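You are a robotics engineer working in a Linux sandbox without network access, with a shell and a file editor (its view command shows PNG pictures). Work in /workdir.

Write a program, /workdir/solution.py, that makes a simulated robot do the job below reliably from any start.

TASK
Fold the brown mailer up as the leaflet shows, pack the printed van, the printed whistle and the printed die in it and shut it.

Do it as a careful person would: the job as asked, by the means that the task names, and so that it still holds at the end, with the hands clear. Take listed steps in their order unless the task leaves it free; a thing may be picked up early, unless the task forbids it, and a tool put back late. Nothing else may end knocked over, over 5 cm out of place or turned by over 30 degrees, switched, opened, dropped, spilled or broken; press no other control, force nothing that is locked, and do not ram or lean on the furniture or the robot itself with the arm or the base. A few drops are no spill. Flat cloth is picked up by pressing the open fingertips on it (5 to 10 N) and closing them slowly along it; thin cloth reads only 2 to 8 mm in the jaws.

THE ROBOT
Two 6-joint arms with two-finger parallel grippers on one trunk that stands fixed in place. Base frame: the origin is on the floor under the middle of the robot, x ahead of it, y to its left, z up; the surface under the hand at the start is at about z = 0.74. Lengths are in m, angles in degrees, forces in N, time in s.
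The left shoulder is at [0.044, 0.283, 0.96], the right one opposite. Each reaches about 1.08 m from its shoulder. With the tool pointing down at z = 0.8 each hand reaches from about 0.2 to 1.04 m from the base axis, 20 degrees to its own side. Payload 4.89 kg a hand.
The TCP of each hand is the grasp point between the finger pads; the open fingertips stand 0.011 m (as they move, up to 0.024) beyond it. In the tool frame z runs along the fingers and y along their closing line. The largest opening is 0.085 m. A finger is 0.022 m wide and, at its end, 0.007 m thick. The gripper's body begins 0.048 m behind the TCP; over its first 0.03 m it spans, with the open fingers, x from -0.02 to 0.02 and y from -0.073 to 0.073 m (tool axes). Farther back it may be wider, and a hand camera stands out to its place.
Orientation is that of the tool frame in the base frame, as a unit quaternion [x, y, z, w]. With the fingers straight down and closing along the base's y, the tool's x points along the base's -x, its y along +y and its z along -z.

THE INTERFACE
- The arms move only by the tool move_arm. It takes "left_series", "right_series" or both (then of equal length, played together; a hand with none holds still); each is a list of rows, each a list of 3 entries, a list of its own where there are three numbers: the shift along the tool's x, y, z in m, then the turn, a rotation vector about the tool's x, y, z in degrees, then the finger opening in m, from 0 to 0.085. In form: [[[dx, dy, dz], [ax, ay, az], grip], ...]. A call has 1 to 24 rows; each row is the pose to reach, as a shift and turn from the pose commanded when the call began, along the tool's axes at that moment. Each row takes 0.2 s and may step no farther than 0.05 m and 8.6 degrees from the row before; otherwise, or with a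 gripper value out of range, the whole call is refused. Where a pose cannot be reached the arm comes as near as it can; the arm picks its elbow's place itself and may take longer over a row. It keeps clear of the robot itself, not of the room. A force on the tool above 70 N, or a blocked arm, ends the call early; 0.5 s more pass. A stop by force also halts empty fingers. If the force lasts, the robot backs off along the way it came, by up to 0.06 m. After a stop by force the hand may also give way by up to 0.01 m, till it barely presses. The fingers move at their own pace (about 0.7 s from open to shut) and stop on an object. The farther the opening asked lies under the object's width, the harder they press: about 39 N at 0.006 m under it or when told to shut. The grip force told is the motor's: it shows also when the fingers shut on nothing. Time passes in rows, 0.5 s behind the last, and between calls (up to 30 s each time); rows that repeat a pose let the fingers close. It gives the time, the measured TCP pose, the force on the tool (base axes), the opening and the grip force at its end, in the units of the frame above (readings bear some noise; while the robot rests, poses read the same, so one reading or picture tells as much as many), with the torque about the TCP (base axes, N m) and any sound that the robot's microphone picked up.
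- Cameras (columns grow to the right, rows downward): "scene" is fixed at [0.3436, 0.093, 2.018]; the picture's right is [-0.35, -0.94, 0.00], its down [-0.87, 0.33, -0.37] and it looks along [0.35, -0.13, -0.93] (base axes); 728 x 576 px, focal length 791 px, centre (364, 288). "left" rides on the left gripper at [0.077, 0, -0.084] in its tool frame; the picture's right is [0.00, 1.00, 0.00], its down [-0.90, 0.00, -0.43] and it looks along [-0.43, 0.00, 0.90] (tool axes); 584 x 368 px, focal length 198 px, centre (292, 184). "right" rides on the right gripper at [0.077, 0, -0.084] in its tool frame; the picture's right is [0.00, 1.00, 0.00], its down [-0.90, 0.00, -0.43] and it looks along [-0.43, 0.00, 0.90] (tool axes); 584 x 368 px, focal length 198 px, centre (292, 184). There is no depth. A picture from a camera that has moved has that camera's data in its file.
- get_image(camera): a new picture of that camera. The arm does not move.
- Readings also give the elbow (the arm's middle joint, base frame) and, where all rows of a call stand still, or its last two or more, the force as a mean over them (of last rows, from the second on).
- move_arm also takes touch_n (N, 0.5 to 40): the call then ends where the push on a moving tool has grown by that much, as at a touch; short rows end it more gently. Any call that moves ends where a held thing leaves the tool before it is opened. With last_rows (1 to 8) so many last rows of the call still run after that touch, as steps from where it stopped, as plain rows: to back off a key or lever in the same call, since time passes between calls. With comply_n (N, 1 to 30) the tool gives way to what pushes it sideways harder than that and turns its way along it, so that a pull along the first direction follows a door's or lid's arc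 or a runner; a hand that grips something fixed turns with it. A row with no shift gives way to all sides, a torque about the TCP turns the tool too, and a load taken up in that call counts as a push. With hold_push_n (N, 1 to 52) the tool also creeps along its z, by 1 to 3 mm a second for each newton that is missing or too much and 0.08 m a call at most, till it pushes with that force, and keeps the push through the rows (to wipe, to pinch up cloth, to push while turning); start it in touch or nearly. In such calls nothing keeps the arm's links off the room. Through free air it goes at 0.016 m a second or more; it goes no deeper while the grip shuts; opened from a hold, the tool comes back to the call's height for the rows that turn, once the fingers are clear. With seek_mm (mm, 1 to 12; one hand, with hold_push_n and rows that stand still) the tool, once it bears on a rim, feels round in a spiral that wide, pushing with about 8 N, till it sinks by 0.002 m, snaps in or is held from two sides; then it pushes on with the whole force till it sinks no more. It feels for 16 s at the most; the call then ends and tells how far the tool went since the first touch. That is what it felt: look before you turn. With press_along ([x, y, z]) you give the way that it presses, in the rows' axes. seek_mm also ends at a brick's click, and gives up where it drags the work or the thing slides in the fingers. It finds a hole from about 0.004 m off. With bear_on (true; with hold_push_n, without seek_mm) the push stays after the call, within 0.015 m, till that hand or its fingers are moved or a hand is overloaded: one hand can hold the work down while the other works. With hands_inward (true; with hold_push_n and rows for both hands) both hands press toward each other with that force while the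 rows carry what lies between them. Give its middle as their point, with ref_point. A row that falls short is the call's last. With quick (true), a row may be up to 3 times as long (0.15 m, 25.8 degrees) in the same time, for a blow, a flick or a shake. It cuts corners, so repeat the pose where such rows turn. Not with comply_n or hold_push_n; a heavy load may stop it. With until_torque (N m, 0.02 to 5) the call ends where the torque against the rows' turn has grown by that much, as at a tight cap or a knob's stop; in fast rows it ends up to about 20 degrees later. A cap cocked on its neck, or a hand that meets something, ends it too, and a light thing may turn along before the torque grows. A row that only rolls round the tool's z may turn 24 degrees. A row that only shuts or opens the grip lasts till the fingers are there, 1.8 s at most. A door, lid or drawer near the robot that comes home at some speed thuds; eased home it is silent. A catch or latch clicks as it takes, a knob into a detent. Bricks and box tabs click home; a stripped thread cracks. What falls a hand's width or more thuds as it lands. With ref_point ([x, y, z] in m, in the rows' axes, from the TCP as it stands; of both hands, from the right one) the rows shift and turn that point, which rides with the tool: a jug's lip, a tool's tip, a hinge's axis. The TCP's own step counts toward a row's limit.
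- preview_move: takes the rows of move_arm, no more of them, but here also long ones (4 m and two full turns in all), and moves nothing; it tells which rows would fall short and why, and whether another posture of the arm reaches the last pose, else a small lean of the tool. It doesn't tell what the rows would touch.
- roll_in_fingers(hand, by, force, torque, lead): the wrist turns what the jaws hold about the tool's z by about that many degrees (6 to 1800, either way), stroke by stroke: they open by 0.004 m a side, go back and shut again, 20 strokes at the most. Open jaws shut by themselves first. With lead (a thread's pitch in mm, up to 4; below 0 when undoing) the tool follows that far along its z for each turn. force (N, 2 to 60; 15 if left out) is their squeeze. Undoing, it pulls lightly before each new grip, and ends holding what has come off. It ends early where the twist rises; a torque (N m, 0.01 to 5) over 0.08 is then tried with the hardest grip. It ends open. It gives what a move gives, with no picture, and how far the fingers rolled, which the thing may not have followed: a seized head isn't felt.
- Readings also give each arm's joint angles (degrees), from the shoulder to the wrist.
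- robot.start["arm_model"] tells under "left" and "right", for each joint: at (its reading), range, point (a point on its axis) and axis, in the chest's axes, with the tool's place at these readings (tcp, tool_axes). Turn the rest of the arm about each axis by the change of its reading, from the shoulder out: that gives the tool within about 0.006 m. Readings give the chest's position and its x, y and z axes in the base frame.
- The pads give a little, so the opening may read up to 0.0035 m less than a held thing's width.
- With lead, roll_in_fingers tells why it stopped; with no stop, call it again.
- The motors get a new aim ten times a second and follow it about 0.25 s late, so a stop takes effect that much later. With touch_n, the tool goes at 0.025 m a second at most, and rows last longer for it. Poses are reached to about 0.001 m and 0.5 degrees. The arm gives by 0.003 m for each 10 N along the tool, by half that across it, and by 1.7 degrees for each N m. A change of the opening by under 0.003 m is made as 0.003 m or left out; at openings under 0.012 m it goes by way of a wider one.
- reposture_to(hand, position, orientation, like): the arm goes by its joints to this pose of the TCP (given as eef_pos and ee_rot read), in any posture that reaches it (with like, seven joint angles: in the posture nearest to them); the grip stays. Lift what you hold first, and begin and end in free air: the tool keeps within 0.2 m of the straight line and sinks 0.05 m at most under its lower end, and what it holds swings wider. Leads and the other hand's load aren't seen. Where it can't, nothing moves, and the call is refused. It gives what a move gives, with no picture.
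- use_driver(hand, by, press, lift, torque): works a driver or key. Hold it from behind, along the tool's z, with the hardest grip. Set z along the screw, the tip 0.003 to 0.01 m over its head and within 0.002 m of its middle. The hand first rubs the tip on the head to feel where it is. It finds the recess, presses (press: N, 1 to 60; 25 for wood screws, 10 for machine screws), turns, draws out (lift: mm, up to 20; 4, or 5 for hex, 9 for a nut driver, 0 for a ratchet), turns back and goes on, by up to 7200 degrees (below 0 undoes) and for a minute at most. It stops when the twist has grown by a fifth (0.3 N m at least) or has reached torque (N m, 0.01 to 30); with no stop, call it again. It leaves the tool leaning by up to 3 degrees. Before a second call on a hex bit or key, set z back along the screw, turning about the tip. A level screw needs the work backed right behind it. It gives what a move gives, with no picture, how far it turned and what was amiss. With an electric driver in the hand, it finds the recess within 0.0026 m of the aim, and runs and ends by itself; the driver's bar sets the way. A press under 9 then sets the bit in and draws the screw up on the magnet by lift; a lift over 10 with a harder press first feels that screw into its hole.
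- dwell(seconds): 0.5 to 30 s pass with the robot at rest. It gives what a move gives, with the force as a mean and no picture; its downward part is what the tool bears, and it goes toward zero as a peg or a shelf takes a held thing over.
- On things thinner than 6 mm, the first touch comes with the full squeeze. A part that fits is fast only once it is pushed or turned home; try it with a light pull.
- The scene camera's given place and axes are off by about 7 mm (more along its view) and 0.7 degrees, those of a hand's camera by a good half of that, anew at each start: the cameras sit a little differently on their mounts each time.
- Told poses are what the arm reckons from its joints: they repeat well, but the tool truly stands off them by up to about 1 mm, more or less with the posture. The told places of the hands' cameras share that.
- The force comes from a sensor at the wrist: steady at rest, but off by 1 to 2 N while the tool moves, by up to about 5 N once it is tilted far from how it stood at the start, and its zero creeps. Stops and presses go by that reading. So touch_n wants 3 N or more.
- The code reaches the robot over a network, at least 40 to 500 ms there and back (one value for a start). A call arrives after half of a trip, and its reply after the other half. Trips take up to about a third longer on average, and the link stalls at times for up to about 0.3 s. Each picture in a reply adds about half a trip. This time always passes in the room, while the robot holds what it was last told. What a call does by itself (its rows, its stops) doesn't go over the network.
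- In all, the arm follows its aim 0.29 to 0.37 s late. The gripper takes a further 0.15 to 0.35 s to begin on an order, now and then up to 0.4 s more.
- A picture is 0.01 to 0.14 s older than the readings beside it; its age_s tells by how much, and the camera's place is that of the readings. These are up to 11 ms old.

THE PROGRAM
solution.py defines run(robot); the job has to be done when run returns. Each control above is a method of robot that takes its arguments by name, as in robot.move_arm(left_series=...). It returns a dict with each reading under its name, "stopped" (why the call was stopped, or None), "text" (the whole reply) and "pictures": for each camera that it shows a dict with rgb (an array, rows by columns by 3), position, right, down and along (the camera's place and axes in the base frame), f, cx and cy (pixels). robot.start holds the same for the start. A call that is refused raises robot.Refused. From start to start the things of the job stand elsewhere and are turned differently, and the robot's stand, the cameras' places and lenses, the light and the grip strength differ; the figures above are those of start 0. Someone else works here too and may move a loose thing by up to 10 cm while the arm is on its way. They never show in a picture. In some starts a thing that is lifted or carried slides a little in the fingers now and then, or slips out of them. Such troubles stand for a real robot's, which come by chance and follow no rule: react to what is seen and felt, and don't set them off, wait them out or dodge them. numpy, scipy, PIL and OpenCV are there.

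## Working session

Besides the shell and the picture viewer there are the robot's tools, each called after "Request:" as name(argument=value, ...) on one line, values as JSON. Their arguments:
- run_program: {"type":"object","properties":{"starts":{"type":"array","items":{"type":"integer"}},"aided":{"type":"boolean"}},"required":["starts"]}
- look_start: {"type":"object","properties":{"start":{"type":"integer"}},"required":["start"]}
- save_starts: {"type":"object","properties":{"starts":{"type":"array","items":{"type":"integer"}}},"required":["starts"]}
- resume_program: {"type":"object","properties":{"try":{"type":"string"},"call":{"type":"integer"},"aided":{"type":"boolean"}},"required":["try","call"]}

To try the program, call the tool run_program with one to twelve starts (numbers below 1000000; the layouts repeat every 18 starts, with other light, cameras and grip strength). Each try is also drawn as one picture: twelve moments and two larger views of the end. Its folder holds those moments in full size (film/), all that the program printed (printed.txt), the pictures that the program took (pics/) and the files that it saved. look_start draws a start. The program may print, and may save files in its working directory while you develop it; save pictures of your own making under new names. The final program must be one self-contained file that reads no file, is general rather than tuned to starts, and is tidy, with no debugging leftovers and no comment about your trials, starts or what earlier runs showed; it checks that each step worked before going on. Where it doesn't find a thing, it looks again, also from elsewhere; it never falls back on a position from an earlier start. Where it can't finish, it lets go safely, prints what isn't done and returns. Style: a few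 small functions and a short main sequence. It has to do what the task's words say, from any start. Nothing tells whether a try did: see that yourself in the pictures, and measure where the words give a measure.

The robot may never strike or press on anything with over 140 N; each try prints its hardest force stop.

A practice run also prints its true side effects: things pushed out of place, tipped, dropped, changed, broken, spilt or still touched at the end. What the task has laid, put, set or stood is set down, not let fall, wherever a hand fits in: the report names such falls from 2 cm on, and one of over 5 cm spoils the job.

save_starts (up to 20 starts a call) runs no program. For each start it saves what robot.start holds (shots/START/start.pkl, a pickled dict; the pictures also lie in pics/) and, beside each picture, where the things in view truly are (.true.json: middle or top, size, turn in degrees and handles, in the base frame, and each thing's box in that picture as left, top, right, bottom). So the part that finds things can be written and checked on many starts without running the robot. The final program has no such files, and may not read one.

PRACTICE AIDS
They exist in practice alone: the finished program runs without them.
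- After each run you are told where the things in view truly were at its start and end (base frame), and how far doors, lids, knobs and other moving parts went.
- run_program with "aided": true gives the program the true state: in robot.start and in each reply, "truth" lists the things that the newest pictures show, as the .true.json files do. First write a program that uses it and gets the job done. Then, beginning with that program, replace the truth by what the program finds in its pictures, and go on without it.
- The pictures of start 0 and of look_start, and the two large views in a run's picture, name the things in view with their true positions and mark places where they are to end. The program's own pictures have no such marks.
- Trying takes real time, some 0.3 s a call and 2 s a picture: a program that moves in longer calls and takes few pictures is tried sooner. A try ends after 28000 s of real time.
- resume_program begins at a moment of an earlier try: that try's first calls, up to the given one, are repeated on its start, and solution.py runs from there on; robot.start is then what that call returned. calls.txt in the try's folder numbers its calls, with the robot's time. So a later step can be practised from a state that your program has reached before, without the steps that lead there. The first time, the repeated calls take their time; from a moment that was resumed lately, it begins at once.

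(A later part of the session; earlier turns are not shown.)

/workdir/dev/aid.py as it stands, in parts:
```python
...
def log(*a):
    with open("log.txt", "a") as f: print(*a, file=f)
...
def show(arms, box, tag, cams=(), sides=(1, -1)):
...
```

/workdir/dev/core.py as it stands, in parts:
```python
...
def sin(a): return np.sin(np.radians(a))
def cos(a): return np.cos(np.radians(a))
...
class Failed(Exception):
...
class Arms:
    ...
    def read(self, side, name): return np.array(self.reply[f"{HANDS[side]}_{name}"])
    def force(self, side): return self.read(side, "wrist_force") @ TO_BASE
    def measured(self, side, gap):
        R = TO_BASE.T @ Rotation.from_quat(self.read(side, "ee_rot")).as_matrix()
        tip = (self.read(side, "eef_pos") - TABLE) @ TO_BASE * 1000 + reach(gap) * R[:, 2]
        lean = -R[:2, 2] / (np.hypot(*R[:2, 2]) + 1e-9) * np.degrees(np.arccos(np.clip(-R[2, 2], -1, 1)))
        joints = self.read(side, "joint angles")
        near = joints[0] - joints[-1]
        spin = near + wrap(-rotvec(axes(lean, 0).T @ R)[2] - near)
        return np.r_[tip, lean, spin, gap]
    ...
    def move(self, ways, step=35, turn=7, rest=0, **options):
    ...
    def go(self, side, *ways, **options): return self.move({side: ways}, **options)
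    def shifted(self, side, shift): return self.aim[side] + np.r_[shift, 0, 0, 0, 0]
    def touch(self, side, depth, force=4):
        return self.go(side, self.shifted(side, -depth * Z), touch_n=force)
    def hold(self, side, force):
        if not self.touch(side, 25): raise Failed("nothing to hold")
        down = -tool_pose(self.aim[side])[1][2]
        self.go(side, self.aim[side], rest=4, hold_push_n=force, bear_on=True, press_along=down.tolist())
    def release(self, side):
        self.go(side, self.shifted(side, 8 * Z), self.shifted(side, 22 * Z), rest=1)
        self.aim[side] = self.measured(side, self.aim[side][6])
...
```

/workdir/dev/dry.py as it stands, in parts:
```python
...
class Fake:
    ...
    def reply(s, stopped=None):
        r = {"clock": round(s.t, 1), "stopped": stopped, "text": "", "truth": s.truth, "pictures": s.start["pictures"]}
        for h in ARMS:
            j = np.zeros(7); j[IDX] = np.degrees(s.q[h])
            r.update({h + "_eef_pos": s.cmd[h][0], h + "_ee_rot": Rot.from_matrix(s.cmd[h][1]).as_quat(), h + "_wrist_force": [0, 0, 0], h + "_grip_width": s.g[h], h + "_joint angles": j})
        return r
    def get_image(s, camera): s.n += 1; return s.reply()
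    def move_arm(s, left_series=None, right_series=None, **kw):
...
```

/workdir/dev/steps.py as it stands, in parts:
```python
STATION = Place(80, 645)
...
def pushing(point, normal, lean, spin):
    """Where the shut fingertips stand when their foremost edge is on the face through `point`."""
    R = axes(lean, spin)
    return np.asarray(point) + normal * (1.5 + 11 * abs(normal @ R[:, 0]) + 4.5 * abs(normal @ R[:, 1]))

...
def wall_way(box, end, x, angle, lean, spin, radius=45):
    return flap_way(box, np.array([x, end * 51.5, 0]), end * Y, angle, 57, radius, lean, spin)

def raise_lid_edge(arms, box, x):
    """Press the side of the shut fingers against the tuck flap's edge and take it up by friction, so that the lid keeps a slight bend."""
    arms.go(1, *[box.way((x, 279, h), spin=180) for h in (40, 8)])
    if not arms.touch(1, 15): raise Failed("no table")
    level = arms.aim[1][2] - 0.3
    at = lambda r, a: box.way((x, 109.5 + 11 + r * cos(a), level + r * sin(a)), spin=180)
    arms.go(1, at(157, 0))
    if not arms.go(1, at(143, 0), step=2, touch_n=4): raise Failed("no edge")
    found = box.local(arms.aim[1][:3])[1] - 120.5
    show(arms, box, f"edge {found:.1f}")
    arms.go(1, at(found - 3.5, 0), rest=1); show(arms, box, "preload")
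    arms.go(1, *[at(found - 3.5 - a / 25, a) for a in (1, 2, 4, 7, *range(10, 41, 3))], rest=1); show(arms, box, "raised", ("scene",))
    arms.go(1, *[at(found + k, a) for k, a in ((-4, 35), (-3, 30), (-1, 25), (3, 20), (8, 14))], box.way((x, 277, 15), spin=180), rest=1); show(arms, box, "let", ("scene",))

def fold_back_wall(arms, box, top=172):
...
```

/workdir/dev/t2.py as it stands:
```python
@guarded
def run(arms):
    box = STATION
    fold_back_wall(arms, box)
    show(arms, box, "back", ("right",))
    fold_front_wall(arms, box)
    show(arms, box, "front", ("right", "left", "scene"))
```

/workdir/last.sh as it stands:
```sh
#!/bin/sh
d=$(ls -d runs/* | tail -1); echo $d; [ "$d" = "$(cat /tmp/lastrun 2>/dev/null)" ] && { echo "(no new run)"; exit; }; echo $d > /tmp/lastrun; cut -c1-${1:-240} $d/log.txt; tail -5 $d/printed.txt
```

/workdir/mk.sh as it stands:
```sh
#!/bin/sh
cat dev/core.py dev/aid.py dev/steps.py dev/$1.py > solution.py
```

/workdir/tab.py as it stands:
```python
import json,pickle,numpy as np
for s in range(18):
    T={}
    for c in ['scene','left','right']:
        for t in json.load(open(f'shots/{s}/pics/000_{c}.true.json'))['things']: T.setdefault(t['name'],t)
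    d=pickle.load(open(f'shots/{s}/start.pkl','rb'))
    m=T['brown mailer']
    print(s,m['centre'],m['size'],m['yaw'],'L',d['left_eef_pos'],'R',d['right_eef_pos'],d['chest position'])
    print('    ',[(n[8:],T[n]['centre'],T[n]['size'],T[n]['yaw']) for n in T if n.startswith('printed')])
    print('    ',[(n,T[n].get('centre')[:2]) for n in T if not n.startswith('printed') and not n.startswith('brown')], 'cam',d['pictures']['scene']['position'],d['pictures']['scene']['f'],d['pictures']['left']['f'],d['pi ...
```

```bash
cd /workdir && python tab.py; ls start0/pics; cat shots/11/pics/*scene*.true.json | head -c 5000
```

```text
0 [0.727, 0.006, 0.741] [0.166, 0.103, 0.003] -66.0 L [0.6919, 0.2117, 0.9942] R [0.6851, -0.3405, 1.0315] [-0.0001, -0.0, 0.96]
     [('van', [0.736, -0.26, 0.75], [0.054, 0.027, 0.02], 167.0), ('whistle', [0.915, -0.212, 0.748], [0.059, 0.022, 0.017], -3.0), ('die', [1.008, 0.144, 0.75], [0.02, 0.02, 0.02], -16.0)]
     [('nozzle', [0.775, 0.335]), ('nozzle holder', [0.771, 0.335])] cam [0.3436 0.093  2.018 ] 791.3 197.5 197.5
1 [0.724, -0.071, 0.741] [0.166, 0.103, 0.003] -61.0 L [0.6397, 0.2157, 1.0686] R [0.6783, -0.3194, 1.0451] [-0.0002, -0.0001, 0.9599]
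     [('van', [0.921, -0.172, 0.75], [0.054, 0.027, 0.02], -138.0), ('whistle', [1.001, -0.233, 0.748], [0.059, 0.022, 0.017], -6.0), ('die', [0.977, -0.072, 0.75], [0.02, 0.02, 0.02], -63.0)]
     [('nozzle', [0.775, 0.335]), ('nozzle holder', [0.771, 0.335])] cam [ 0.5888 -0.0385  1.7113] 590.1 197.5 197.5
2 [0.763, 0.078, 0.741] [0.166, 0.103, 0.003] -107.0 L [0.5574, 0.2043, 0.9854] R [0.4993, -0.2545, 1.0426] [0.0001, 0.0001, 0.96]
     [('van', [0.825, -0.125, 0.75], [0.054, 0.027, 0.02], -96.0), ('whistle', [0.935, -0.259, 0.748], [0.059, 0.022, 0.017], -44.0), ('die', [1.004, 0.273, 0.75], [0.02, 0.02, 0.02], 161.0)]
     [('nozzle', [0.775, 0.385]), ('nozzle holder', [0.771, 0.385])] cam [ 0.5668 -0.157   1.7271] 636.1 197.5 197.5
3 [0.787, 0.043, 0.741] [0.166, 0.103, 0.003] -131.0 L [0.538, 0.1577, 1.0605] R [0.6506, -0.3771, 1.0296] [0.0, 0.0001, 0.9601]
     [('van', [0.898, -0.298, 0.75], [0.054, 0.027, 0.02], 14.0), ('whistle', [0.713, -0.202, 0.748], [0.059, 0.022, 0.017], -96.0), ('die', [0.968, 0.118, 0.75], [0.02, 0.02, 0.02], -2.0)]
     [('nozzle', [0.775, 0.385])] cam [0.6143 0.063  1.7194] 670.3 197.5 197.5
4 [0.748, 0.084, 0.741] [0.166, 0.103, 0.003] -136.0 L [0.5778, 0.1967, 1.0677] R [0.6091, -0.225, 1.032] [-0.0, 0.0001, 0.96]
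     [('van', [0.967, -0.177, 0.75], [0.054, 0.027, 0.02], 146.0), ('whistle', [0.76, -0.237, 0.748], [0.059, 0.022, 0.017], -69.0), ('die', [0.994, 0.209, 0.75], [0.02, 0.02, 0.02], 32.0)]
     [('nozzle', [0.775, 0.385]), ('nozzle holder', [0.771, 0.385])] cam [0.4667 0.0668 1.6546] 652.3 197.5 197.5
5 [0.797, 0.061, 0.741] [0.166, 0.103, 0.003] 177.0 L [0.5293, 0.185, 1.0258] R [0.6005, -0.2332, 0.9871] [-0.0002, -0.0, 0.9602]
     [('van', [0.8, -0.288, 0.75], [0.054, 0.027, 0.02], 127.0), ('whistle', [0.882, -0.233, 0.748], [0.059, 0.022, 0.017], -109.0), ('die', [0.967, 0.199, 0.75], [0.02, 0.02, 0.02], -90.0)]
     [] cam [ 0.6397 -0.0951  1.7095] 738.0 197.5 197.5
6 [0.726, 0.013, 0.741] [0.166, 0.103, 0.003] -123.0 L [0.5683, 0.248, 0.9919] R [0.582, -0.1952, 1.0613] [-0.0001, 0.0001, 0.9601]
     [('van', [0.977, -0.257, 0.75], [0.054, 0.027, 0.02], 63.0), ('whistle', [0.993, -0.097, 0.748], [0.059, 0.022, 0.017], -63.0), ('die', [0.877, 0.254, 0.75], [0.02, 0.02, 0.02], -30.0)]
     [('nozzle', [0.775, 0.385]), ('nozzle holder', [0.771, 0.385])] cam [0.6022 0.0874 1.7514] 555.3 197.5 197.5
7 [0.868, 0.024, 0.741] [0.166, 0.103, 0.003] 89.0 L [0.536, 0.1647, 1.0109] R [0.6932, -0.2633, 1.0116] [-0.0001, -0.0002, 0.9599]
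     [('van', [0.936, -0.245, 0.75], [0.054, 0.027, 0.02], 165.0), ('whistle', [0.971, -0.318, 0.748], [0.059, 0.022, 0.017], 134.0), ('die', [0.998, 0.239, 0.75], [0.02, 0.02, 0.02], -23.0)]
     [] cam [ 0.6323 -0.2939  1.6815] 720.5 197.5 197.5
8 [0.74, -0.067, 0.741] [0.166, 0.103, 0.003] -58.0 L [0.5309, 0.1796, 1.0807] R [0.6754, -0.3483, 1.0692] [-0.0001, -0.0001, 0.9601]
     [('van', [0.975, -0.279, 0.75], [0.054, 0.027, 0.02], 126.0), ('whistle', [0.836, -0.291, 0.748], [0.059, 0.022, 0.017], -172.0), ('die', [0.933, 0.157, 0.75], [0.02, 0.02, 0.02], -134.0)]
     [('nozzle', [0.775, 0.335])] cam [ 0.4982 -0.1993  1.6946] 689.2 197.5 197.5
9 [0.843, -0.021, 0.741] [0.166, 0.103, 0.003] 132.0 L [0.5798, 0.2183, 1.0402] R [0.68, -0.4195, 1.0035] [0.0001, -0.0001, 0.9602]
     [('van', [0.861, -0.292, 0.75], [0.054, 0.027, 0.02], -71.0), ('whistle', [1.014, -0.343, 0.748], [0.059, 0.022, 0.017], -83.0), ('die', [0.835, 0.183, 0.75], [0.02, 0.02, 0.02], 54.0)]
     [('nozzle', [0.775, 0.385]), ('nozzle holder', [0.771, 0.385])] cam [ 0.6303 -0.1411  1.7534] 686.7 197.5 197.5
10 [0.74, -0.099, 0.741] [0.166, 0.103, 0.003] -94.0 L [0.5335, 0.1719, 1.0659] R [0.5447, -0.3568, 0.984] [0.0, 0.0, 0.9599]
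     [('van', [0.954, -0.307, 0.75], [0.054, 0.027, 0.02], 129.0), ('whistle', [1.043, -0.427, 0.748], [0.059, 0.022, 0.017], 26.0), ('die', [1.005, 0.201, 0.75], [0.02, 0.02, 0.02], 173.0)]
     [] cam [ 0.5933 -0.3228  1.7405] 697.1 197.5 197.5
11 [0.763, 0.027, 0.741] [0.166, 0.103, 0.003] -89.0 L [0.6287, 0.2259, 0.992] R [0.7064, -0.3023, 1.0116] [-0.0001, -0.0, 0.9601]
     [('van', [0.847, -0.341, 0.75], [0.054, 0.027, 0.02], -175.0), ('whistle', [0.988, -0.289, 0.748], [0.059, 0.022, 0.017], -148.0), ('die', [0.934, 0.219, 0.75], [0.02, 0.02, 0.02], 23.0)]
     [('nozzle', [0.775, 0.335]), ('nozzle holder', [0.771, 0.335]), ('silicone sock', [0.715, 0.47])] cam [ 0.5515 -0.4038  1.9987] 791.3 197.5 197.5
12 [0.725, 0.027, 0.741] [0.166, 0.103, 0.003] -119.0 L [0.6756, 0.1788, 1.0242] R [0.5465, -0.2563, 1.0102] [0.0001, 0.0001, 0.9598]
     [('van', [0.684, -0.213, 0.75], [0.054, 0.027, 0.02], 58.0), ('whistle', [0.953, -0.384, 0.748], [0.059, 0.022, 0.017], -34.0), ('die', [0.871, 0.281, 0.75], [0.02, 0.02, 0.02], 133.0)]
     [('nozzle', [0.775, 0.335]), ('nozzle holder', [0.771, 0.335])] cam [ 0.5471 -0.0624  1.7767] 605.3 197.5 197.5
13 [0.742, -0.099, 0.741] [0.166, 0.103, 0.003] -97.0 L [0.5501, 0.1077, 0.9977] R [0.5639, -0.4179, 1.071] [-0.0, 0.0, 0.9599]
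     [('van', [1.032, -0.306, 0.75], [0.054, 0.027, 0.02], 6.0), ('whistle', [0.873, -0.373, 0.748], [0.059, 0.022, 0.017], -109.0), ('die', [0.911, 0.064, 0.75], [0.02, 0.02, 0.02], 99.0)]
     [('nozzle', [0.775, 0.335]), ('nozzle holder', [0.771, 0.335])] cam [ 0.4935 -0.2314  1.7141] 703.9 197.5 197.5
14 [0.722, -0.06, 0.741] [0.166, 0.103, 0.003] -96.0 L [0.5901, 0.1266, 1.0571] R [0.6702, -0.3435, 1.028] [0.0, -0.0002, 0.96]
     [('van', [0.879, -0.351, 0.75], [0.054, 0.027, 0.02], 83.0), ('whistle', [0.798, -0.273, 0.748], [0.059, 0.022, 0.017], 116.0), ('die', [0.868, 0.106, 0.75], [0.02, 0.02, 0.02], -35.0)]
     [] cam [ 0.5548 -0.1061  1.7307] 645.7 197.5 197.5
15 [0.701, -0.101, 0.741] [0.166, 0.103, 0.003] -71.0 L [0.5863, 0.1315, 1.0753] R [0.5064, -0.2399, 1.0705] [-0.0001, 0.0002, 0.96]
     [('van', [0.963, -0.295, 0.75], [0.054, 0.027, 0.02], 50.0), ('whistle', [0.914, -0.214, 0.748], [0.059, 0.022, 0.017], 137.0), ('die', [0.938, 0.136, 0.75], [0.02, 0.02, 0.02], 73.0)]
     [('nozzle', [0.775, 0.335])] cam [0.6304 0.0388 1.7107] 644.8 197.5 197.5
16 [0.807, -0.053, 0.741] [0.166, 0.103, 0.003] 50.0 L [0.5472, 0.1204, 1.0147] R [0.5097, -0.3152, 1.0036] [0.0002, 0.0, 0.96]
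     [('van', [0.7, -0.286, 0.75], [0.054, 0.027, 0.02], 84.0), ('whistle', [0.865, -0.274, 0.748], [0.059, 0.022, 0.017], 62.0), ('die', [0.89, 0.268, 0.75], [0.02, 0.02, 0.02], -121.0)]
     [] cam [ 0.4181 -0.112   2.0792] 791.3 197.5 197.5
17 [0.704, -0.051, 0.741] [0.166, 0.103, 0.003] -103.0 L [0.605, 0.1007, 1.029] R [0.5975, -0.4334, 0.9934] [-0.0001, -0.0, 0.96]
     [('van', [0.83, -0.307, 0.75], [0.054, 0.027, 0.02], -44.0), ('whistle', [0.956, -0.384, 0.748], [0.059, 0.022, 0.017], -173.0), ('die', [0.954, 0.163, 0.75], [0.02, 0.02, 0.02], 6.0)]
     [] cam [ 0.6018 -0.1874  1.7489] 618.8 197.5 197.5
000_left.json
000_left.png
000_right.json
000_right.png
000_scene.json
000_scene.png
{"time_s": 0.0, "things": [{"name": "brown mailer", "centre": [0.763, 0.027, 0.741], "size": [0.166, 0.103, 0.003], "yaw": -89.0, "tilt": 0, "foot_top_z": [0.74, 0.743], "box": [260, 282, 367, 390]}, {"name": "printed van", "centre": [0.847, -0.341, 0.75], "size": [0.054, 0.027, 0.02], "yaw": -175.0, "tilt": 0, "foot_top_z": [0.74, 0.76], "box": [471, 465, 507, 500]}, {"name": "brown mailer inside", "top": [0.767, 0.027, 0.743], "size": [0.122, 0.076], "yaw": -89.0}, {"name": "printed whistle", "centre": [0.988, -0.289, 0.748], "size": [0.059, 0.022, 0.017], "yaw": -148.0, "tilt": 0, "foot_top_z": [0.74, 0.757], "box": [526, 389, 548, 422]}, {"name": "printed die", "centre": [0.934, 0.219, 0.75], "size": [0.02, 0.02, 0.02], "yaw": 23.0, "tilt": 0, "foot_top_z": [0.74, 0.76], "box": [323, 192, 338, 210]}, {"name": "brown mailer left front ear", "centre": [0.682, 0.128, 0.741], "handles": [[0.685, 0.145, 0.741]], "moves": "turns", "axis": [1.0, 0.03, 0.0], "pivot": [0.68, 0.105, 0.741], "now": -0.0, "shut_open": [90.0, 0.0], "box": [226, 298, 259, 334]}, {"name": "brown mailer left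 inner wall", "centre": [0.759, 0.204, 0.741], "handles": [[0.758, 0.224, 0.741]], "moves": "turns", "axis": [1.0, 0.03, 0.0], "pivot": [0.76, 0.175, 0.741], "now": -0.0, "shut_open": [90.0, 0.0], "box": [224, 235, 286, 286]}, {"name": "brown mailer left wall top", "centre": [0.76, 0.172, 0.741], "moves": "turns", "axis": [1.0, 0.03, 0.0], "pivot": [0.76, 0.169, 0.741], "now": -0.0, "shut_open": [90.0, 0.0], "box": [240, 256, 288, 289]}, {"name": "nozzle", "centre": [0.775, 0.335, 0.761], "size": [0.016, 0.016, 0.034], "yaw": -90.0, "tilt": 0, "foot_top_z": [0.744, 0.778], "box": [217, 191, 226, 202]}, {"name": "brown mailer left outer wall", "centre": [0.761, 0.14, 0.741], "moves": "turns", "axis": [1.0, 0.03, 0.0], "pivot": [0.761, 0.111, 0.741], "now": -0.0, "shut_open": [90.0, 0.0], "box": [240, 258, 309, 315]}, {"name": "nozzle holder", "centre": [0.771, 0.335, 0.749], "size": [0.068, 0.056, 0.018], "yaw": -90.0, "tilt": 0, "foot_top_z": [0.74, 0.758], "box": [199, 183, 244, 225]}, {"name": "brown mailer right inner wall", "centre": [0.768, -0.149, 0.741], "handles": [[0.768, -0.17, 0.741]], "moves": "turns", "axis": [-1.0, -0.03, 0.0], "pivot": [0.767, -0.121, 0.741], "now": -0.0, "shut_open": [90.0, 0.0], "box": [341, 385, 401, 440]}, {"name": "brown mailer front wall", "centre": [0.683, 0.025, 0.741], "moves": "turns", "axis": [-0.03, 1.0, 0.0], "pivot": [0.712, 0.026, 0.741], "now": 0.0, "shut_open": [90.0, 0.0], "box": [233, 316, 315, 409]}, {"name": "brown mailer right wall top", "centre": [0.767, -0.118, 0.741], "moves": "turns", "axis": [-1.0, -0.03, 0.0], "pivot": [0.767, -0.114, 0.741], "now": -0.0, "shut_open": [90.0, 0.0], "box": [339, 381, 389, 419]}, {"name": "brown mailer left back ear", "centre": [0.84, 0.132, 0.741], "handles": [[0.836, 0.149, 0.741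]], "moves": "turns", "axis": [1.0, 0.03, 0.0], "pivot": [0.843, 0.109, 0.741], "now": 0.0, "shut_open": [90.0, 0.0], "box": [297, 252, 336, 282]}, {"name": "silicone sock", "centre": [0.715, 0.47, 0.757], "size": [0.026, 0.026, 0.034], "yaw": 0.0, "tilt": 0, "foot_top_z": [0.74, 0.774]}]}
```

View /workdir/start0/pics/000_scene.png

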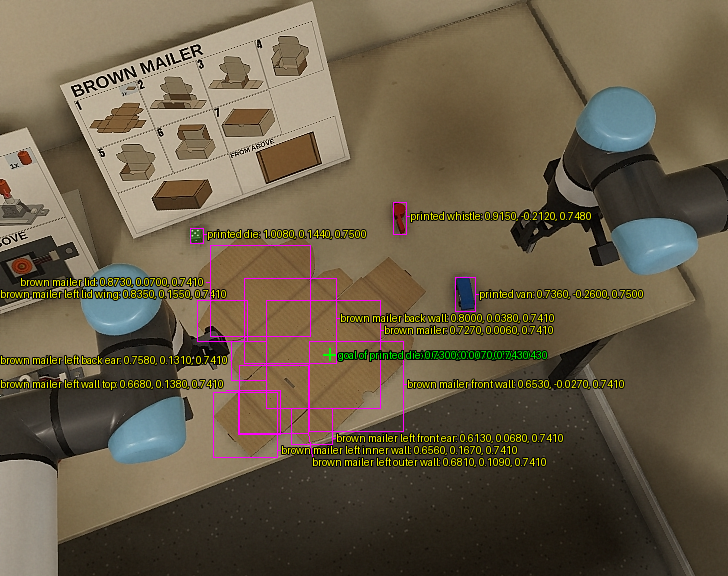

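```bash
cd /workdir && cat runs/018_start11/log.txt | cut -c1-260; ls runs/018_start11 runs/018_start11/pics | head -60; sed -n '/def fold_back_wall/,/def fold_front/p' runs/016_start11/solution.py
```

```text
[4] hold t=24.0 |r [ 30. 278.  40.] e=[-0.2  0.   0.2] F=[-0. -0.  0.] w=0.0 |l [ 15. -28.  12.] e=[0. 0. 0.] F=[-2.  0. 22.] w=0.0 
[8] edge 151.4 t=29.5 |r [ 30. 272.  -0.] e=[0. 0. 0.] F=[-0.  0.  2.] w=0.0 |l [ 15. -29.  12.] e=[ 0.1 -0.2  0. ] F=[-2. -0. 22.] w=0.0 ["stopped in row 6 (right hand): the force on the tool changed by as much as was asked; the commanded pose now lies on the
[9] preload t=30.7 |r [ 30. 272.  -0.] e=[0.4 3.2 0.2] F=[ 0. 10.  2.] w=0.0 |l [ 15. -29.  12.] e=[ 0.1 -0.4  0. ] F=[-2. -1. 22.] w=0.0 
[10] raised t=34.6 |r [ 31. 235.  96.] e=[1.3 2.6 2.2] F=[1. 7. 5.] w=0.0 |l [ 15. -30.  12.] e=[ 0.5 -1.2 -0.3] F=[-2. -2. 22.] w=0.0 
      l=36 tf=11 | [0.644, -0.081, 0.741] -90.0 0 
[12] let t=36.9 |r [ 30. 277.  14.] e=[ 0.2  0.2 -0.6] F=[-0. -0.  1.] w=0.0 |l [ 15. -30.  12.] e=[ 0.5 -1.2 -0.3] F=[-2. -2. 22.] w=0.0 
      l=13 tf=1 | [0.644, -0.081, 0.741] -90.0 0 
[14] 25 t=39.7 |r [ 31. 247.  70.] e=[ 0.6  0.1 -0.5] F=[-0.  1.  1.] w=0.0 |l [ 15. -30.  12.] e=[ 0.5 -1.1 -0.3] F=[-2. -2. 22.] w=0.0 
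      bw=6 l=26 tf=2 | [0.644, -0.081, 0.741] -90.0 0 
[16] 43 t=41.7 |r [ 31. 210. 126.] e=[ 0.5 -0.   0.1] F=[-0.  2. -0.] w=0.0 |l [ 15. -30.  12.] e=[ 0.5 -1.1 -0.3] F=[-2. -2. 22.] w=0.0 
      bw=15 l=37 tf=4 | [0.644, -0.081, 0.741] -90.0 0 
[18] 60 t=43.4 |r [ 31. 160. 153.] e=[ 1.   0.4 -0.4] F=[-1.  2.  0.] w=0.0 |l [ 15. -30.  12.] e=[ 0.5 -1.1 -0.3] F=[-2. -2. 22.] w=0.0 
      bw=18 l=54 tf=5 | [0.644, -0.081, 0.741] -90.0 0 
[20] 85 t=46.5 |r [ 31.  80. 164.] e=[ 0.8  1.5 -0.5] F=[1. 2. 1.] w=0.0 |l [ 16. -30.  12.] e=[ 0.6 -1.  -0.3] F=[-2. -2. 22.] w=0.0 
      bw=13 l=86 tf=4 | [0.644, -0.081, 0.741] -90.0 0 
[22] 100 t=48.4 |r [ 30.  46. 106.] e=[ 0.5  1.4 -0.5] F=[-0.  1.  2.] w=0.0 |l [ 16. -29.  12.] e=[ 0.6 -0.9 -0.3] F=[-2. -2. 22.] w=0.0 
      bw=9 l=117 tf=3 | [0.644, -0.081, 0.741] -90.0 0 
[24] 115 t=50.2 |r [30. 44. 50.] e=[-0.  2.  3.] F=[ 0.  0. 11.] w=0.0 |l [ 16. -29.  12.] e=[ 0.6 -0.9 -0.3] F=[-1. -1. 22.] w=0.0 
      bw=17 llw=-5 l=138 rlw=-5 tf=1 | [0.644, -0.081, 0.741] -90.0 0 
[26] 145 t=52.7 |r [30. 24. 40.] e=[0.2 5.  6.3] F=[-0.  9. 15.] w=0.0 |l [ 16. -29.  12.] e=[ 0.6 -0.9 -0.3] F=[-2. -2. 21.] w=0.0 
      bw=36 llw=-5? l=142 rlw=-13 tf=-5 | [0.644, -0.081, 0.741] -90.0 0 
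[28] top t=55.2 |r [30. 11. 26.] e=[ 0.2  3.5 14.8] F=[ 2. -3. 34.] w=0.0 |l [ 16. -30.  11.] e=[ 0.6 -1.7 -0.5] F=[-2. -2. 23.] w=0.0 
      bw=58 llw=-23 l=145 rlw=-23 tf=-62 | [0.644, -0.081, 0.741] -90.0 0 
[32] free t=60.8 |r [101. 141.  59.] e=[ 1.   1.1 -0.7] F=[0. 0. 0.] w=0.0 |l [ 16. -30.  12.] e=[ 0.6 -1.6 -0.3] F=[-2. -3. 22.] w=0.0 
      bw=23 llw=-23? l=87 rlw=-8 tf=-15 | [0.644, -0.081, 0.741] -90.0 0 
[37] back t=69.8 |r [200. -59. 148.] e=[ 0.4  1.4 -2. ] F=[-0. -0.  1.] w=0.0 |l [-60. -60. 120.] e=[-0.1  0.  -0.1] F=[0. 0. 1.] w=0.0 
      bw=23? llw=-8 l=86 rlw=-8? tf=-15 | [0.644, -0.081, 0.741] -90.0 0 
[41] hold t=75.5 |r [  30. -149.  -21.] e=[-0.3  1.  -1. ] F=[-1. -2.  1.] w=0.0 |l [ 1. 27. 11.] e=[0. 0. 0.] F=[-1. -6. 16.] w=0.0 
[42] 90 t=81.0 |r [ 26. -62.  46.] e=[ 0.8 -0.8 -0.8] F=[ 0. -6.  0.] w=0.0 |l [ 2. 29.  9.] e=[ 0.5  2.  -1.9] F=[ 1. -2. 19.] w=0.0 
      bw=6 fw=64 llw=-19 low=1 l=143 rlw=-19 row=1 tf=-81 | [0.659, -0.082, 0.747] -92.0 6 
[45] top t=85.2 |r [ 24. -10.  25.] e=[-0.5 -2.4 10. ] F=[  1. -15.  24.] w=0.0 |l [ 1. 28.  3.] e=[-0.6  1.2 -7.4] F=[ 0.  1. 19.] w=0.0 
      bw=11 fw=132 llw=-20 l=143 rlw=-20 tf=-93 | [0.671, -0.084, 0.741] -90.0 0 
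[48] free t=90.5 |r [ 101. -119.   98.] e=[ 0.6  1.  -1.7] F=[-1. -0.  0.] w=0.0 |l [ 1. 28.  3.] e=[-0.6  1.4 -7.3] F=[-4. -2. 20.] w=0.0 
      bw=12 fw=72 llw=-20 l=143 rlw=-20 tf=-93 | [0.671, -0.084, 0.741] -90.0 0 
[52] front t=94.0 |r [ 100. -118.   98.] e=[ 0.2  1.6 -1.8] F=[-2. -1.  1.] w=0.0 |l [-100.  -60.  120.] e=[-0.4  0.2 -0. ] F=[0. 0. 0.] w=0.0 
      bw=12? fw=72 llw=-9 l=143? rlw=-20? tf=-93? | [0.671, -0.084, 0.741] -90.0 0 
runs/018_start11:
calls.txt
film
film.png
log.txt
pics
printed.txt
solution.py
texts.txt

runs/018_start11/pics:
010_left.json
010_left.png
024_scene.json
024_scene.png
026_scene.json
026_scene.png
028_scene.json
028_scene.png
030_scene.json
030_scene.png
032_scene.json
032_scene.png
034_scene.json
034_scene.png
036_scene.json
036_scene.png
038_scene.json
038_scene.png
040_scene.json
040_scene.png
042_scene.json
042_scene.png
043_left.json
043_left.png
044_right.json
044_right.png
047_scene.json
047_scene.png
048_left.json
048_left.png
053_right.json
053_right.png
060_scene.json
060_scene.png
061_right.json
061_right.png
063_scene.json
063_scene.png
064_right.json
064_right.png
067_scene.json
067_scene.png
068_right.json
068_right.png
071_right.json
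071_right.png
072_left.json
072_left.png
073_scene.json
def fold_back_wall(arms, box, top=170):
    lean = (-20, -52)
    arms.move({-1: [box.way((15, -28, h), lean) for h in (60, 20)], 1: [box.way((30, 200, 60), spin=90), box.way((30, 278, 40), spin=180)]})
    arms.hold(-1, 25); show(arms, box, "hold")
    raise_edge(arms, box, 1, np.array([30, 51.5, 0]), Y, 209, 180, 25)
    def under(a, x=50):
        r = np.interp(a, [75, 120], [180, 45])
        lean = (np.interp(a, [50, 110], [50, 10]), np.interp(a, [20, 70, 100, 150], [0, 25, 20, 0]))
        spin = np.interp(a, [40, 110], [90, 170])
        deep = np.interp(a, [0, 50, 80], [12, 12, 0])
        normal = np.array([0, sin(a), -cos(a)])
        tip = pushing(np.array([x - np.interp(a, [75, 120], [0, 20]), 51.5 + r * cos(a), 1.5 + r * sin(a)]), normal, lean, spin) + deep * normal
        return box.way((*tip[:2], max(tip[2], 10)), lean, spin)
    arms.go(1, box.way((110, 272, 40), (10, 0), 150), box.way((105, 232, 25), (50, 0), 90), under(5, 95), under(5), rest=1); show(arms, box, "under", ("scene",))
    for a0, a1 in ((10, 40), (40, 70), (70, 100), (100, 120)):
        arms.go(1, *map(under, range(a0, a1 + 1, 5)), rest=1); show(arms, box, str(a1), ("scene",))
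    way = lambda a: wall_way(box, 1, 30, a, (10, np.interp(a, [100, 150], [20, 0])), 170)
    arms.go(1, *map(way, np.linspace(120, 145, 6)), rest=2); show(arms, box, "145", ("scene",))
    arms.go(1, *map(way, np.linspace(145, top, 6)), rest=2); show(arms, box, "top", ("scene", "left", "right"))
    arms.go(1, *map(way, np.linspace(top, 70, 18)), box.way((100, 140, 60), (25, 20), 160)); show(arms, box, "free", ("scene", "left"))
    arms.release(-1)
    arms.move({-1: [box.way((-60, -60, 120), (-20, -10))], 1: [box.way((220, 100, 150), (10, 0), 120), box.way((200, -60, 150), (10, -10), 0)]})

def fold_front_wall(arms, box, top=170):
```

```bash
cd /workdir && python - <<'E'
s=open('dev/steps.py').read()
a=s.index("def fold_back_wall"); b=s.index("def fold_front_wall")
new='''def fold_back_wall(arms, box, top=168):
    lean = (-20, -52)
    arms.move({-1: [box.way((15, -28, h), lean) for h in (60, 20)], 1: [box.way((30, 200, 60), spin=90), box.way((30, 278, 40), spin=180)]})
    arms.hold(-1, 22); show(arms, box, "hold")
    raise_lid_edge(arms, box, 30)
    def under(a, x=50):
        r = np.interp(a, [70, 115], [180, 45])
        lean = (np.interp(a, [45, 100], [50, 10]), np.interp(a, [20, 70, 100, 150], [0, 25, 22, 0]))
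        deep = np.interp(a, [0, 45, 80], [14, 14, 0])
        normal = np.array([0, sin(a), -cos(a)])
        tip = pushing(np.array([x - np.interp(a, [70, 115], [0, 20]), 51.5 + r * cos(a), 1.5 + r * sin(a)]), normal, lean, 165) + deep * normal
        return box.way((*tip[:2], max(tip[2], 10)), lean, 165)
    arms.go(1, box.way((100, 277, 30), (10, 0), 170), box.way((100, 235, 20), (50, 0), 165), under(3, 95), under(3), rest=1); show(arms, box, "under", ("scene",))
    for a0, a1 in ((6, 21), (25, 45), (50, 70), (75, 95), (100, 120)):
        arms.go(1, *map(under, range(a0, a1 + 1, 5)), rest=1); show(arms, box, str(a1), ("scene",))
    way = lambda a: wall_way(box, 1, 30, a, (10, np.interp(a, [100, 150], [22, 0])), 165)
    arms.go(1, *map(way, np.linspace(120, 145, 6)), rest=2); show(arms, box, "145", ("scene",))
    arms.go(1, *map(way, np.linspace(145, top, 6)), rest=2); show(arms, box, "top", ("scene", "left", "right"))
    arms.go(1, *[wall_way(box, 1, 30, a, (10, np.interp(a, [70, 110, 150], [30, 20, 0])), 165) for a in np.linspace(top, 70, 18)], box.way((100, 140, 60), (25, 20), 160)); show(arms, box, "free", ("scene", "left"))
    arms.release(-1)
    arms.move({-1: [box.way((-60, -60, 120), (-20, -10))], 1: [box.way((220, 100, 150), (10, 0), 120), box.way((200, -60, 150), (10, -10), 0)]})

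'''
open('dev/steps.py','w').write(s[:a]+new+s[b:])
open('dev/t2.py','w').write('''@guarded
def run(arms):
    box = STATION
    fold_back_wall(arms, box)
    show(arms, box, "back", ("right", "scene"))
''')
E
./mk.sh t2 && python dev/dry.py
```

```text
5 {'right limit': (0, array([  11.,   78.,   12.,   90.,   90., -169.]))}
14 {'right limit': (11, array([  -5.,   64.,   59.,  117.,   40., -173.])), 'right short': (9, 0, 1, array([  -7.,   63.,   59.,  114.,   40., -175.]))}
18 {'right limit': (2, array([  -3.,   60.,   54.,  100.,   41., -175.])), 'right short': (5, 0, 2, array([  -3.,   59.,   51.,   89.,   42., -175.]))}
20 {'right short': (0, 0, 1, array([  -2.,   58.,   49.,   85.,   45., -175.])), 'right limit': (5, array([   1.,   55.,   43.,   71.,   59., -171.]))}
28 {'arms': (24, 'pad', 'pad')}
32 {'arms': (24, 'pad', 'pad')}
[4] hold [8] edge [9] preload [10] raised [12] let [14] under [16] 21 [18] 45 [20] 70 [22] 95 [24] 120 [26] 145 [28] top [32] free [37] back
```

```bash
cd /workdir && sed -i 's/, 165)/, 150)/g; s/(50, 0), 165)/(50, 0), 150)/; s/lean, 165/lean, 150/g' dev/steps.py && ./mk.sh t2 && python dev/dry.py
```

```text
5 {'right limit': (0, array([  11.,   78.,   12.,   90.,   90., -169.]))}
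28 {'arms': (24, 'pad', 'pad')}
32 {'arms': (24, 'pad', 'pad')}
[4] hold [8] edge [9] preload [10] raised [12] let [14] under [16] 21 [18] 45 [20] 70 [22] 95 [24] 120 [26] 145 [28] top [32] free [37] back
```

Request:
resume_program(try="016_start11", call=7, aided=true)

```text
start 11: the program ran to its end; ended at 72 s after 39 calls; force stops 0; side effects: none; picture: runs/019_start11/film.png
truly, at the start (base frame, m): brown mailer middle [0.763, 0.027, 0.741], turned -89.0 degrees; printed van middle [0.847, -0.341, 0.75], turned -175.0 degrees; brown mailer inside top [0.767, 0.027, 0.743], turned -89.0 degrees; printed whistle middle [0.988, -0.289, 0.748], turned -148.0 degrees; printed die middle [0.934, 0.219, 0.75], turned 23.0 degrees; brown mailer left front ear middle [0.682, 0.128, 0.741], turned to -0.0 degrees (shut 90.0, open 0.0); brown mailer left inner wall middle [0.759, 0.204, 0.741], turned to -0.0 degrees (shut 90.0, open 0.0); brown mailer left wall top middle [0.76, 0.172, 0.741], turned to -0.0 degrees (shut 90.0, open 0.0); nozzle middle [0.775, 0.335, 0.761], turned -90.0 degrees; brown mailer left outer wall middle [0.761, 0.14, 0.741], turned to -0.0 degrees (shut 90.0, open 0.0); nozzle holder middle [0.771, 0.335, 0.749], turned -90.0 degrees; brown mailer right inner wall middle [0.768, -0.149, 0.741], turned to -0.0 degrees (shut 90.0, open 0.0); brown mailer front wall middle [0.683, 0.025, 0.741], turned to 0.0 degrees (shut 90.0, open 0.0); brown mailer right wall top middle [0.767, -0.118, 0.741], turned to -0.0 degrees (shut 90.0, open 0.0); brown mailer left back ear middle [0.84, 0.132, 0.741], turned to 0.0 degrees (shut 90.0, open 0.0); silicone sock middle [0.715, 0.47, 0.757], turned 0.0 degrees
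truly, at the end (base frame, m): brown mailer middle [0.645, -0.08, 0.741], turned -89.0 degrees; printed van middle [0.847, -0.341, 0.75], turned -175.0 degrees; brown mailer inside top [0.649, -0.08, 0.743], turned -89.0 degrees; printed whistle middle [0.988, -0.289, 0.748], turned -148.0 degrees; printed die middle [0.934, 0.219, 0.75], turned 23.0 degrees; brown mailer left front ear middle [0.564, 0.021, 0.742], turned to 0.2 degrees (shut 90.0, open 0.0); brown mailer front wall middle [0.565, -0.081, 0.742], turned to 0.0 degrees (shut 90.0, open 0.0); brown mailer left outer wall middle [0.643, 0.033, 0.742], turned to 0.1 degrees (shut 90.0, open 0.0); brown mailer left wall top middle [0.642, 0.065, 0.742], turned to 0.0 degrees (shut 90.0, open 0.0); brown mailer right inner wall middle [0.648, -0.256, 0.742], turned to 0.0 degrees (shut 90.0, open 0.0); brown mailer left inner wall middle [0.642, 0.096, 0.742], turned to 0.0 degrees (shut 90.0, open 0.0); brown mailer right wall top middle [0.647, -0.225, 0.742], turned to 0.0 degrees (shut 90.0, open 0.0); brown mailer right front ear middle [0.567, -0.184, 0.742], turned to 0.1 degrees (shut 90.0, open 0.0); brown mailer left back ear middle [0.722, 0.024, 0.742], turned to 0.2 degrees (shut 90.0, open 0.0); brown mailer right outer wall middle [0.647, -0.192, 0.742], turned to 0.0 degrees (shut 90.0, open 0.0); brown mailer back wall middle [0.725, -0.079, 0.742], turned to 0.1 degrees (shut 90.0, open 0.0)
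truly, parts that move: brown mailer left front ear turns from 90 (shut) to 0 (open) degrees: -0 at the start, -0 to 0.2 on the way, 0.2 at the end; brown mailer left inner wall turns from 90 (shut) to 0 (open) degrees: -0 at the start, -0 to -0 on the way, 0 at the end; brown mailer left wall top turns from 90 (shut) to 0 (open) degrees: -0 at the start, -0 to 0.1 on the way, 0 at the end; brown mailer left outer wall turns from 90 (shut) to 0 (open) degrees: -0 at the start, -0 to 0.1 on the way, 0.1 at the end; brown mailer right inner wall turns from 90 (shut) to 0 (open) degrees: -0 at the start, -0 to -0 on the way, 0 at the end; brown mailer front wall turns from 90 (shut) to 0 (open) degrees: 0 at the start, 0 to 0 on the way, 0 at the end; brown mailer right wall top turns from 90 (shut) to 0 (open) degrees: -0 at the start, -0 to -0 on the way, 0 at the end; brown mailer left back ear turns from 90 (shut) to 0 (open) degrees: 0 at the start, 0 to 0.2 on the way, 0.2 at the end
```

```bash
cd /workdir && ./last.sh 200
```

```text
runs/019_start11
[4] hold t=24.0 |r [ 30. 278.  40.] e=[-0.1  0.1 -0.3] F=[-0. -1.  0.] w=0.0 |l [ 15. -29.  12.] e=[0. 0. 0.] F=[-2. -0. 21.] w=0.0 
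[8] edge 155.2 t=29.8 |r [ 30. 276.  -0.] e=[0. 0. 0.] F=[ 0. -1.  2.] w=0.0 |l [ 15. -29.  12.] e=[0. 0. 0.] F=[-2. -1. 22.] w=0.0 ["stopped in row 4 (right hand): the force on the tool changed by as
[9] preload t=31.0 |r [ 30. 273.  -0.] e=[0.  0.6 0.2] F=[-0.  2.  5.] w=0.0 |l [ 15. -29.  12.] e=[0.1 0.  0.1] F=[-2.  0. 22.] w=0.0 
[10] raised t=34.9 |r [ 31. 235.  95.] e=[ 0.7 -0.3 -1.2] F=[-0. -0.  0.] w=0.0 |l [ 16. -29.  12.] e=[ 0.2 -0.   0. ] F=[-2.  0. 22.] w=0.0 
       | [0.645, -0.08, 0.741] -90.0 0 
[12] let t=38.1 |r [ 30. 278.  15.] e=[-0.1  1.2 -0.1] F=[-0. -0.  0.] w=0.0 |l [ 16. -29.  11.] e=[ 0.2 -0.  -0.1] F=[-2.  0. 22.] w=0.0 
       | [0.645, -0.08, 0.741] -90.0 0 
[14] under t=42.1 |r [ 50. 233.  10.] e=[ 0.4  0.2 -0.2] F=[1. 1. 4.] w=0.0 |l [ 15. -29.  11.] e=[ 0.1 -0.1 -0.1] F=[-2.  1. 22.] w=0.0 
       | [0.645, -0.08, 0.741] -89.0 0 
[16] 21 t=44.0 |r [ 50. 229.  42.] e=[ 0.3  0.4 -0.8] F=[0. 0. 1.] w=0.0 |l [ 15. -29.  12.] e=[ 0.1 -0.1 -0. ] F=[-2.  0. 22.] w=0.0 
       | [0.645, -0.08, 0.741] -89.0 0 
[18] 45 t=46.0 |r [ 51. 198. 110.] e=[ 0.8  0.4 -0.2] F=[-0.  0.  1.] w=0.0 |l [ 15. -29.  12.] e=[ 0.1 -0.1 -0. ] F=[-2.  0. 22.] w=0.0 
       | [0.645, -0.08, 0.741] -89.0 0 
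[20] 70 t=48.1 |r [ 51. 130. 164.] e=[ 0.9  0.5 -1.1] F=[0. 1. 1.] w=0.0 |l [ 15. -29.  12.] e=[ 0.1 -0.1 -0. ] F=[-2.  0. 22.] w=0.0 
       | [0.645, -0.08, 0.741] -89.0 0 
[22] 95 t=50.1 |r [ 40.  54. 107.] e=[ 0.9  0.2 -0.6] F=[0. 1. 1.] w=0.0 |l [ 15. -29.  12.] e=[ 0.1 -0.1 -0. ] F=[-1.  1. 22.] w=0.0 
       | [0.645, -0.08, 0.741] -89.0 0 
[24] 120 t=52.2 |r [31. 38. 44.] e=[ 0.5  0.1 -1.3] F=[-0.  1.  0.] w=0.0 |l [ 15. -29.  12.] e=[ 0.1 -0.1 -0. ] F=[-2.  0. 22.] w=0.0 
       | [0.645, -0.08, 0.741] -89.0 0 
[26] 145 t=54.6 |r [30. 19. 33.] e=[ 0.3  0.1 -0.4] F=[0. 0. 1.] w=0.0 |l [ 15. -29.  12.] e=[ 0.1 -0.1 -0. ] F=[-2.  0. 22.] w=0.0 
       | [0.645, -0.08, 0.741] -89.0 0 
[28] top t=57.1 |r [30.  8. 13.] e=[ 0.3 -0.  -1.3] F=[0. 0. 1.] w=0.0 |l [ 15. -29.  12.] e=[ 0.1 -0.1 -0. ] F=[-2.  1. 22.] w=0.0 
       | [0.645, -0.08, 0.741] -89.0 0 
[32] free t=62.7 |r [101. 140.  59.] e=[ 0.8  0.3 -1.5] F=[0. 0. 0.] w=0.0 |l [ 15. -29.  12.] e=[ 0.1 -0.1 -0. ] F=[-3. -0. 22.] w=0.0 
       | [0.645, -0.08, 0.741] -89.0 0 
[37] back t=71.5 |r [202. -59. 148.] e=[ 1.6  0.7 -2.4] F=[0. 0. 1.] w=0.0 |l [-60. -60. 120.] e=[ 0.  -0.  -0.2] F=[0. 0. 1.] w=0.0 
       | [0.645, -0.08, 0.741] -89.0 0 
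```

```bash
cd /workdir && python - <<'E'
s=open('dev/steps.py').read()
a=s.index("def raise_lid_edge"); b=s.index("def fold_back_wall")
new='''def grab_edge(arms, side, outside, inward, force=10):
    """From `outside`, slide the shut fingertips just above the table against the card's edge till they press on it."""
    arms.go(side, outside + np.r_[40 * Z, 0, 0, 0, 0], outside + np.r_[7 * Z, 0, 0, 0, 0])
    if not arms.touch(side, 15): raise Failed("no table")
    arms.go(side, arms.shifted(side, 3 * Z), arms.shifted(side, 0.6 * Z + 2 * inward), rest=2)
    zero = arms.force(side)
    for _ in range(8):
        missing = force + (arms.force(side) - zero) @ inward
        log("   missing", round(missing, 1), np.round(arms.force(side) - zero, 1), np.round(arms.measured(side, 0)[:3], 1))
        if missing < 1.5: return arms.aim[side]
        arms.go(side, arms.shifted(side, 0.33 * missing * inward), rest=2)
    raise Failed("no edge")

def raise_lid_edge(arms, box, x):
    """Press the side of the shut fingers against the tuck flap's edge and take it up by friction, so that the lid keeps a slight bend."""
    start = grab_edge(arms, 1, box.way((x, 279, 0), spin=180), box.R @ -Y)
    at = lambda a, out: start + np.r_[box.R @ (((151 + out) * cos(a) - 151) * Y + (151 + out) * sin(a) * Z), 0, 0, 0, 0]
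    arms.go(1, *[at(a, -a / 25) for a in (1, 2, 4, 7, *range(10, 41, 3))], rest=1); show(arms, box, "raised", ("scene",))
    arms.go(1, *[at(a, out) for out, a in ((-0.5, 35), (0.5, 30), (2.5, 25), (6.5, 20), (11.5, 14))], box.way((x, 277, 15), spin=180), rest=1); show(arms, box, "let", ("scene",))

'''
open('dev/steps.py','w').write(s[:a]+new+s[b:])
d=open('dev/dry.py').read()
d=d.replace('h + "_wrist_force": [0, 0, 0]','h + "_wrist_force": s.fake_force(h)').replace("    def get_image",'''    def fake_force(s, h):
        p, R = s.cmd[h]; old = getattr(s, "old_" + h, p); setattr(s, "old_" + h, p); d = p - old
        return -d / np.linalg.norm(d) * 12 if 0.003 < np.linalg.norm(d) < 0.0036 else np.zeros(3)
    def get_image''')
open('dev/dry.py','w').write(d)
E
./mk.sh t2 && python dev/dry.py
```

```text
5 {'right limit': (0, array([  11.,   78.,   12.,   90.,   90., -169.]))}
11 {'right limit': (4, array([  11.,   79.,   10.,   89.,   90., -169.]))}
27 {'arms': (24, 'pad', 'pad')}
31 {'arms': (24, 'pad', 'pad')}
[4] hold [9] raised [11] let [13] under [15] 21 [17] 45 [19] 70 [21] 95 [23] 120 [25] 145 [27] top [31] free [36] back
```

Request:
resume_program(try="016_start11", call=7, aided=true)

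```text
start 11: the program ran to its end; ended at 75 s after 41 calls; force stops 0; side effects: none; picture: runs/020_start11/film.png
truly, at the start (base frame, m): brown mailer middle [0.763, 0.027, 0.741], turned -89.0 degrees; printed van middle [0.847, -0.341, 0.75], turned -175.0 degrees; brown mailer inside top [0.767, 0.027, 0.743], turned -89.0 degrees; printed whistle middle [0.988, -0.289, 0.748], turned -148.0 degrees; printed die middle [0.934, 0.219, 0.75], turned 23.0 degrees; brown mailer left front ear middle [0.682, 0.128, 0.741], turned to -0.0 degrees (shut 90.0, open 0.0); brown mailer left inner wall middle [0.759, 0.204, 0.741], turned to -0.0 degrees (shut 90.0, open 0.0); brown mailer left wall top middle [0.76, 0.172, 0.741], turned to -0.0 degrees (shut 90.0, open 0.0); nozzle middle [0.775, 0.335, 0.761], turned -90.0 degrees; brown mailer left outer wall middle [0.761, 0.14, 0.741], turned to -0.0 degrees (shut 90.0, open 0.0); nozzle holder middle [0.771, 0.335, 0.749], turned -90.0 degrees; brown mailer right inner wall middle [0.768, -0.149, 0.741], turned to -0.0 degrees (shut 90.0, open 0.0); brown mailer front wall middle [0.683, 0.025, 0.741], turned to 0.0 degrees (shut 90.0, open 0.0); brown mailer right wall top middle [0.767, -0.118, 0.741], turned to -0.0 degrees (shut 90.0, open 0.0); brown mailer left back ear middle [0.84, 0.132, 0.741], turned to 0.0 degrees (shut 90.0, open 0.0); silicone sock middle [0.715, 0.47, 0.757], turned 0.0 degrees
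truly, at the end (base frame, m): brown mailer middle [0.645, -0.08, 0.741], turned -89.0 degrees; printed van middle [0.847, -0.341, 0.75], turned -175.0 degrees; brown mailer inside top [0.649, -0.08, 0.743], turned -89.0 degrees; printed whistle middle [0.988, -0.289, 0.748], turned -148.0 degrees; printed die middle [0.934, 0.219, 0.75], turned 23.0 degrees; brown mailer left front ear middle [0.564, 0.021, 0.742], turned to 0.1 degrees (shut 90.0, open 0.0); brown mailer tuck flap middle [0.719, -0.079, 0.884], turned to -16.4 degrees (shut 90.0, open 0.0); brown mailer front wall middle [0.565, -0.081, 0.742], turned to 0.0 degrees (shut 90.0, open 0.0); brown mailer left outer wall middle [0.643, 0.033, 0.742], turned to 0.0 degrees (shut 90.0, open 0.0); brown mailer left wall top middle [0.642, 0.065, 0.742], turned to 0.0 degrees (shut 90.0, open 0.0); brown mailer left lid wing middle [0.735, 0.015, 0.812], turned to -6.1 degrees (shut 90.0, open 0.0); brown mailer lid middle [0.735, -0.078, 0.811], turned to 85.6 degrees (shut 90.0, open 0.0); brown mailer right inner wall middle [0.648, -0.256, 0.742], turned to 0.0 degrees (shut 90.0, open 0.0); brown mailer left inner wall middle [0.642, 0.096, 0.742], turned to 0.0 degrees (shut 90.0, open 0.0); brown mailer right wall top middle [0.647, -0.225, 0.742], turned to 0.0 degrees (shut 90.0, open 0.0); brown mailer left back ear middle [0.72, 0.024, 0.752], turned to 0.1 degrees (shut 90.0, open 0.0)
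truly, parts that move: brown mailer left front ear turns from 90 (shut) to 0 (open) degrees: -0 at the start, -0 to 0.1 on the way, 0.1 at the end; brown mailer left inner wall turns from 90 (shut) to 0 (open) degrees: -0 at the start, -0 to -0 on the way, 0 at the end; brown mailer left wall top turns from 90 (shut) to 0 (open) degrees: -0 at the start, -0 to 0.1 on the way, 0 at the end; brown mailer left outer wall turns from 90 (shut) to 0 (open) degrees: -0 at the start, -0 to -0 on the way, 0 at the end; brown mailer right inner wall turns from 90 (shut) to 0 (open) degrees: -0 at the start, -0 to -0 on the way, 0 at the end; brown mailer front wall turns from 90 (shut) to 0 (open) degrees: 0 at the start, 0 to 0 on the way, 0 at the end; brown mailer right wall top turns from 90 (shut) to 0 (open) degrees: -0 at the start, -0 to -0 on the way, 0 at the end; brown mailer left back ear turns from 90 (shut) to 0 (open) degrees: 0 at the start, 0 to 0.1 on the way, 0.1 at the end
```

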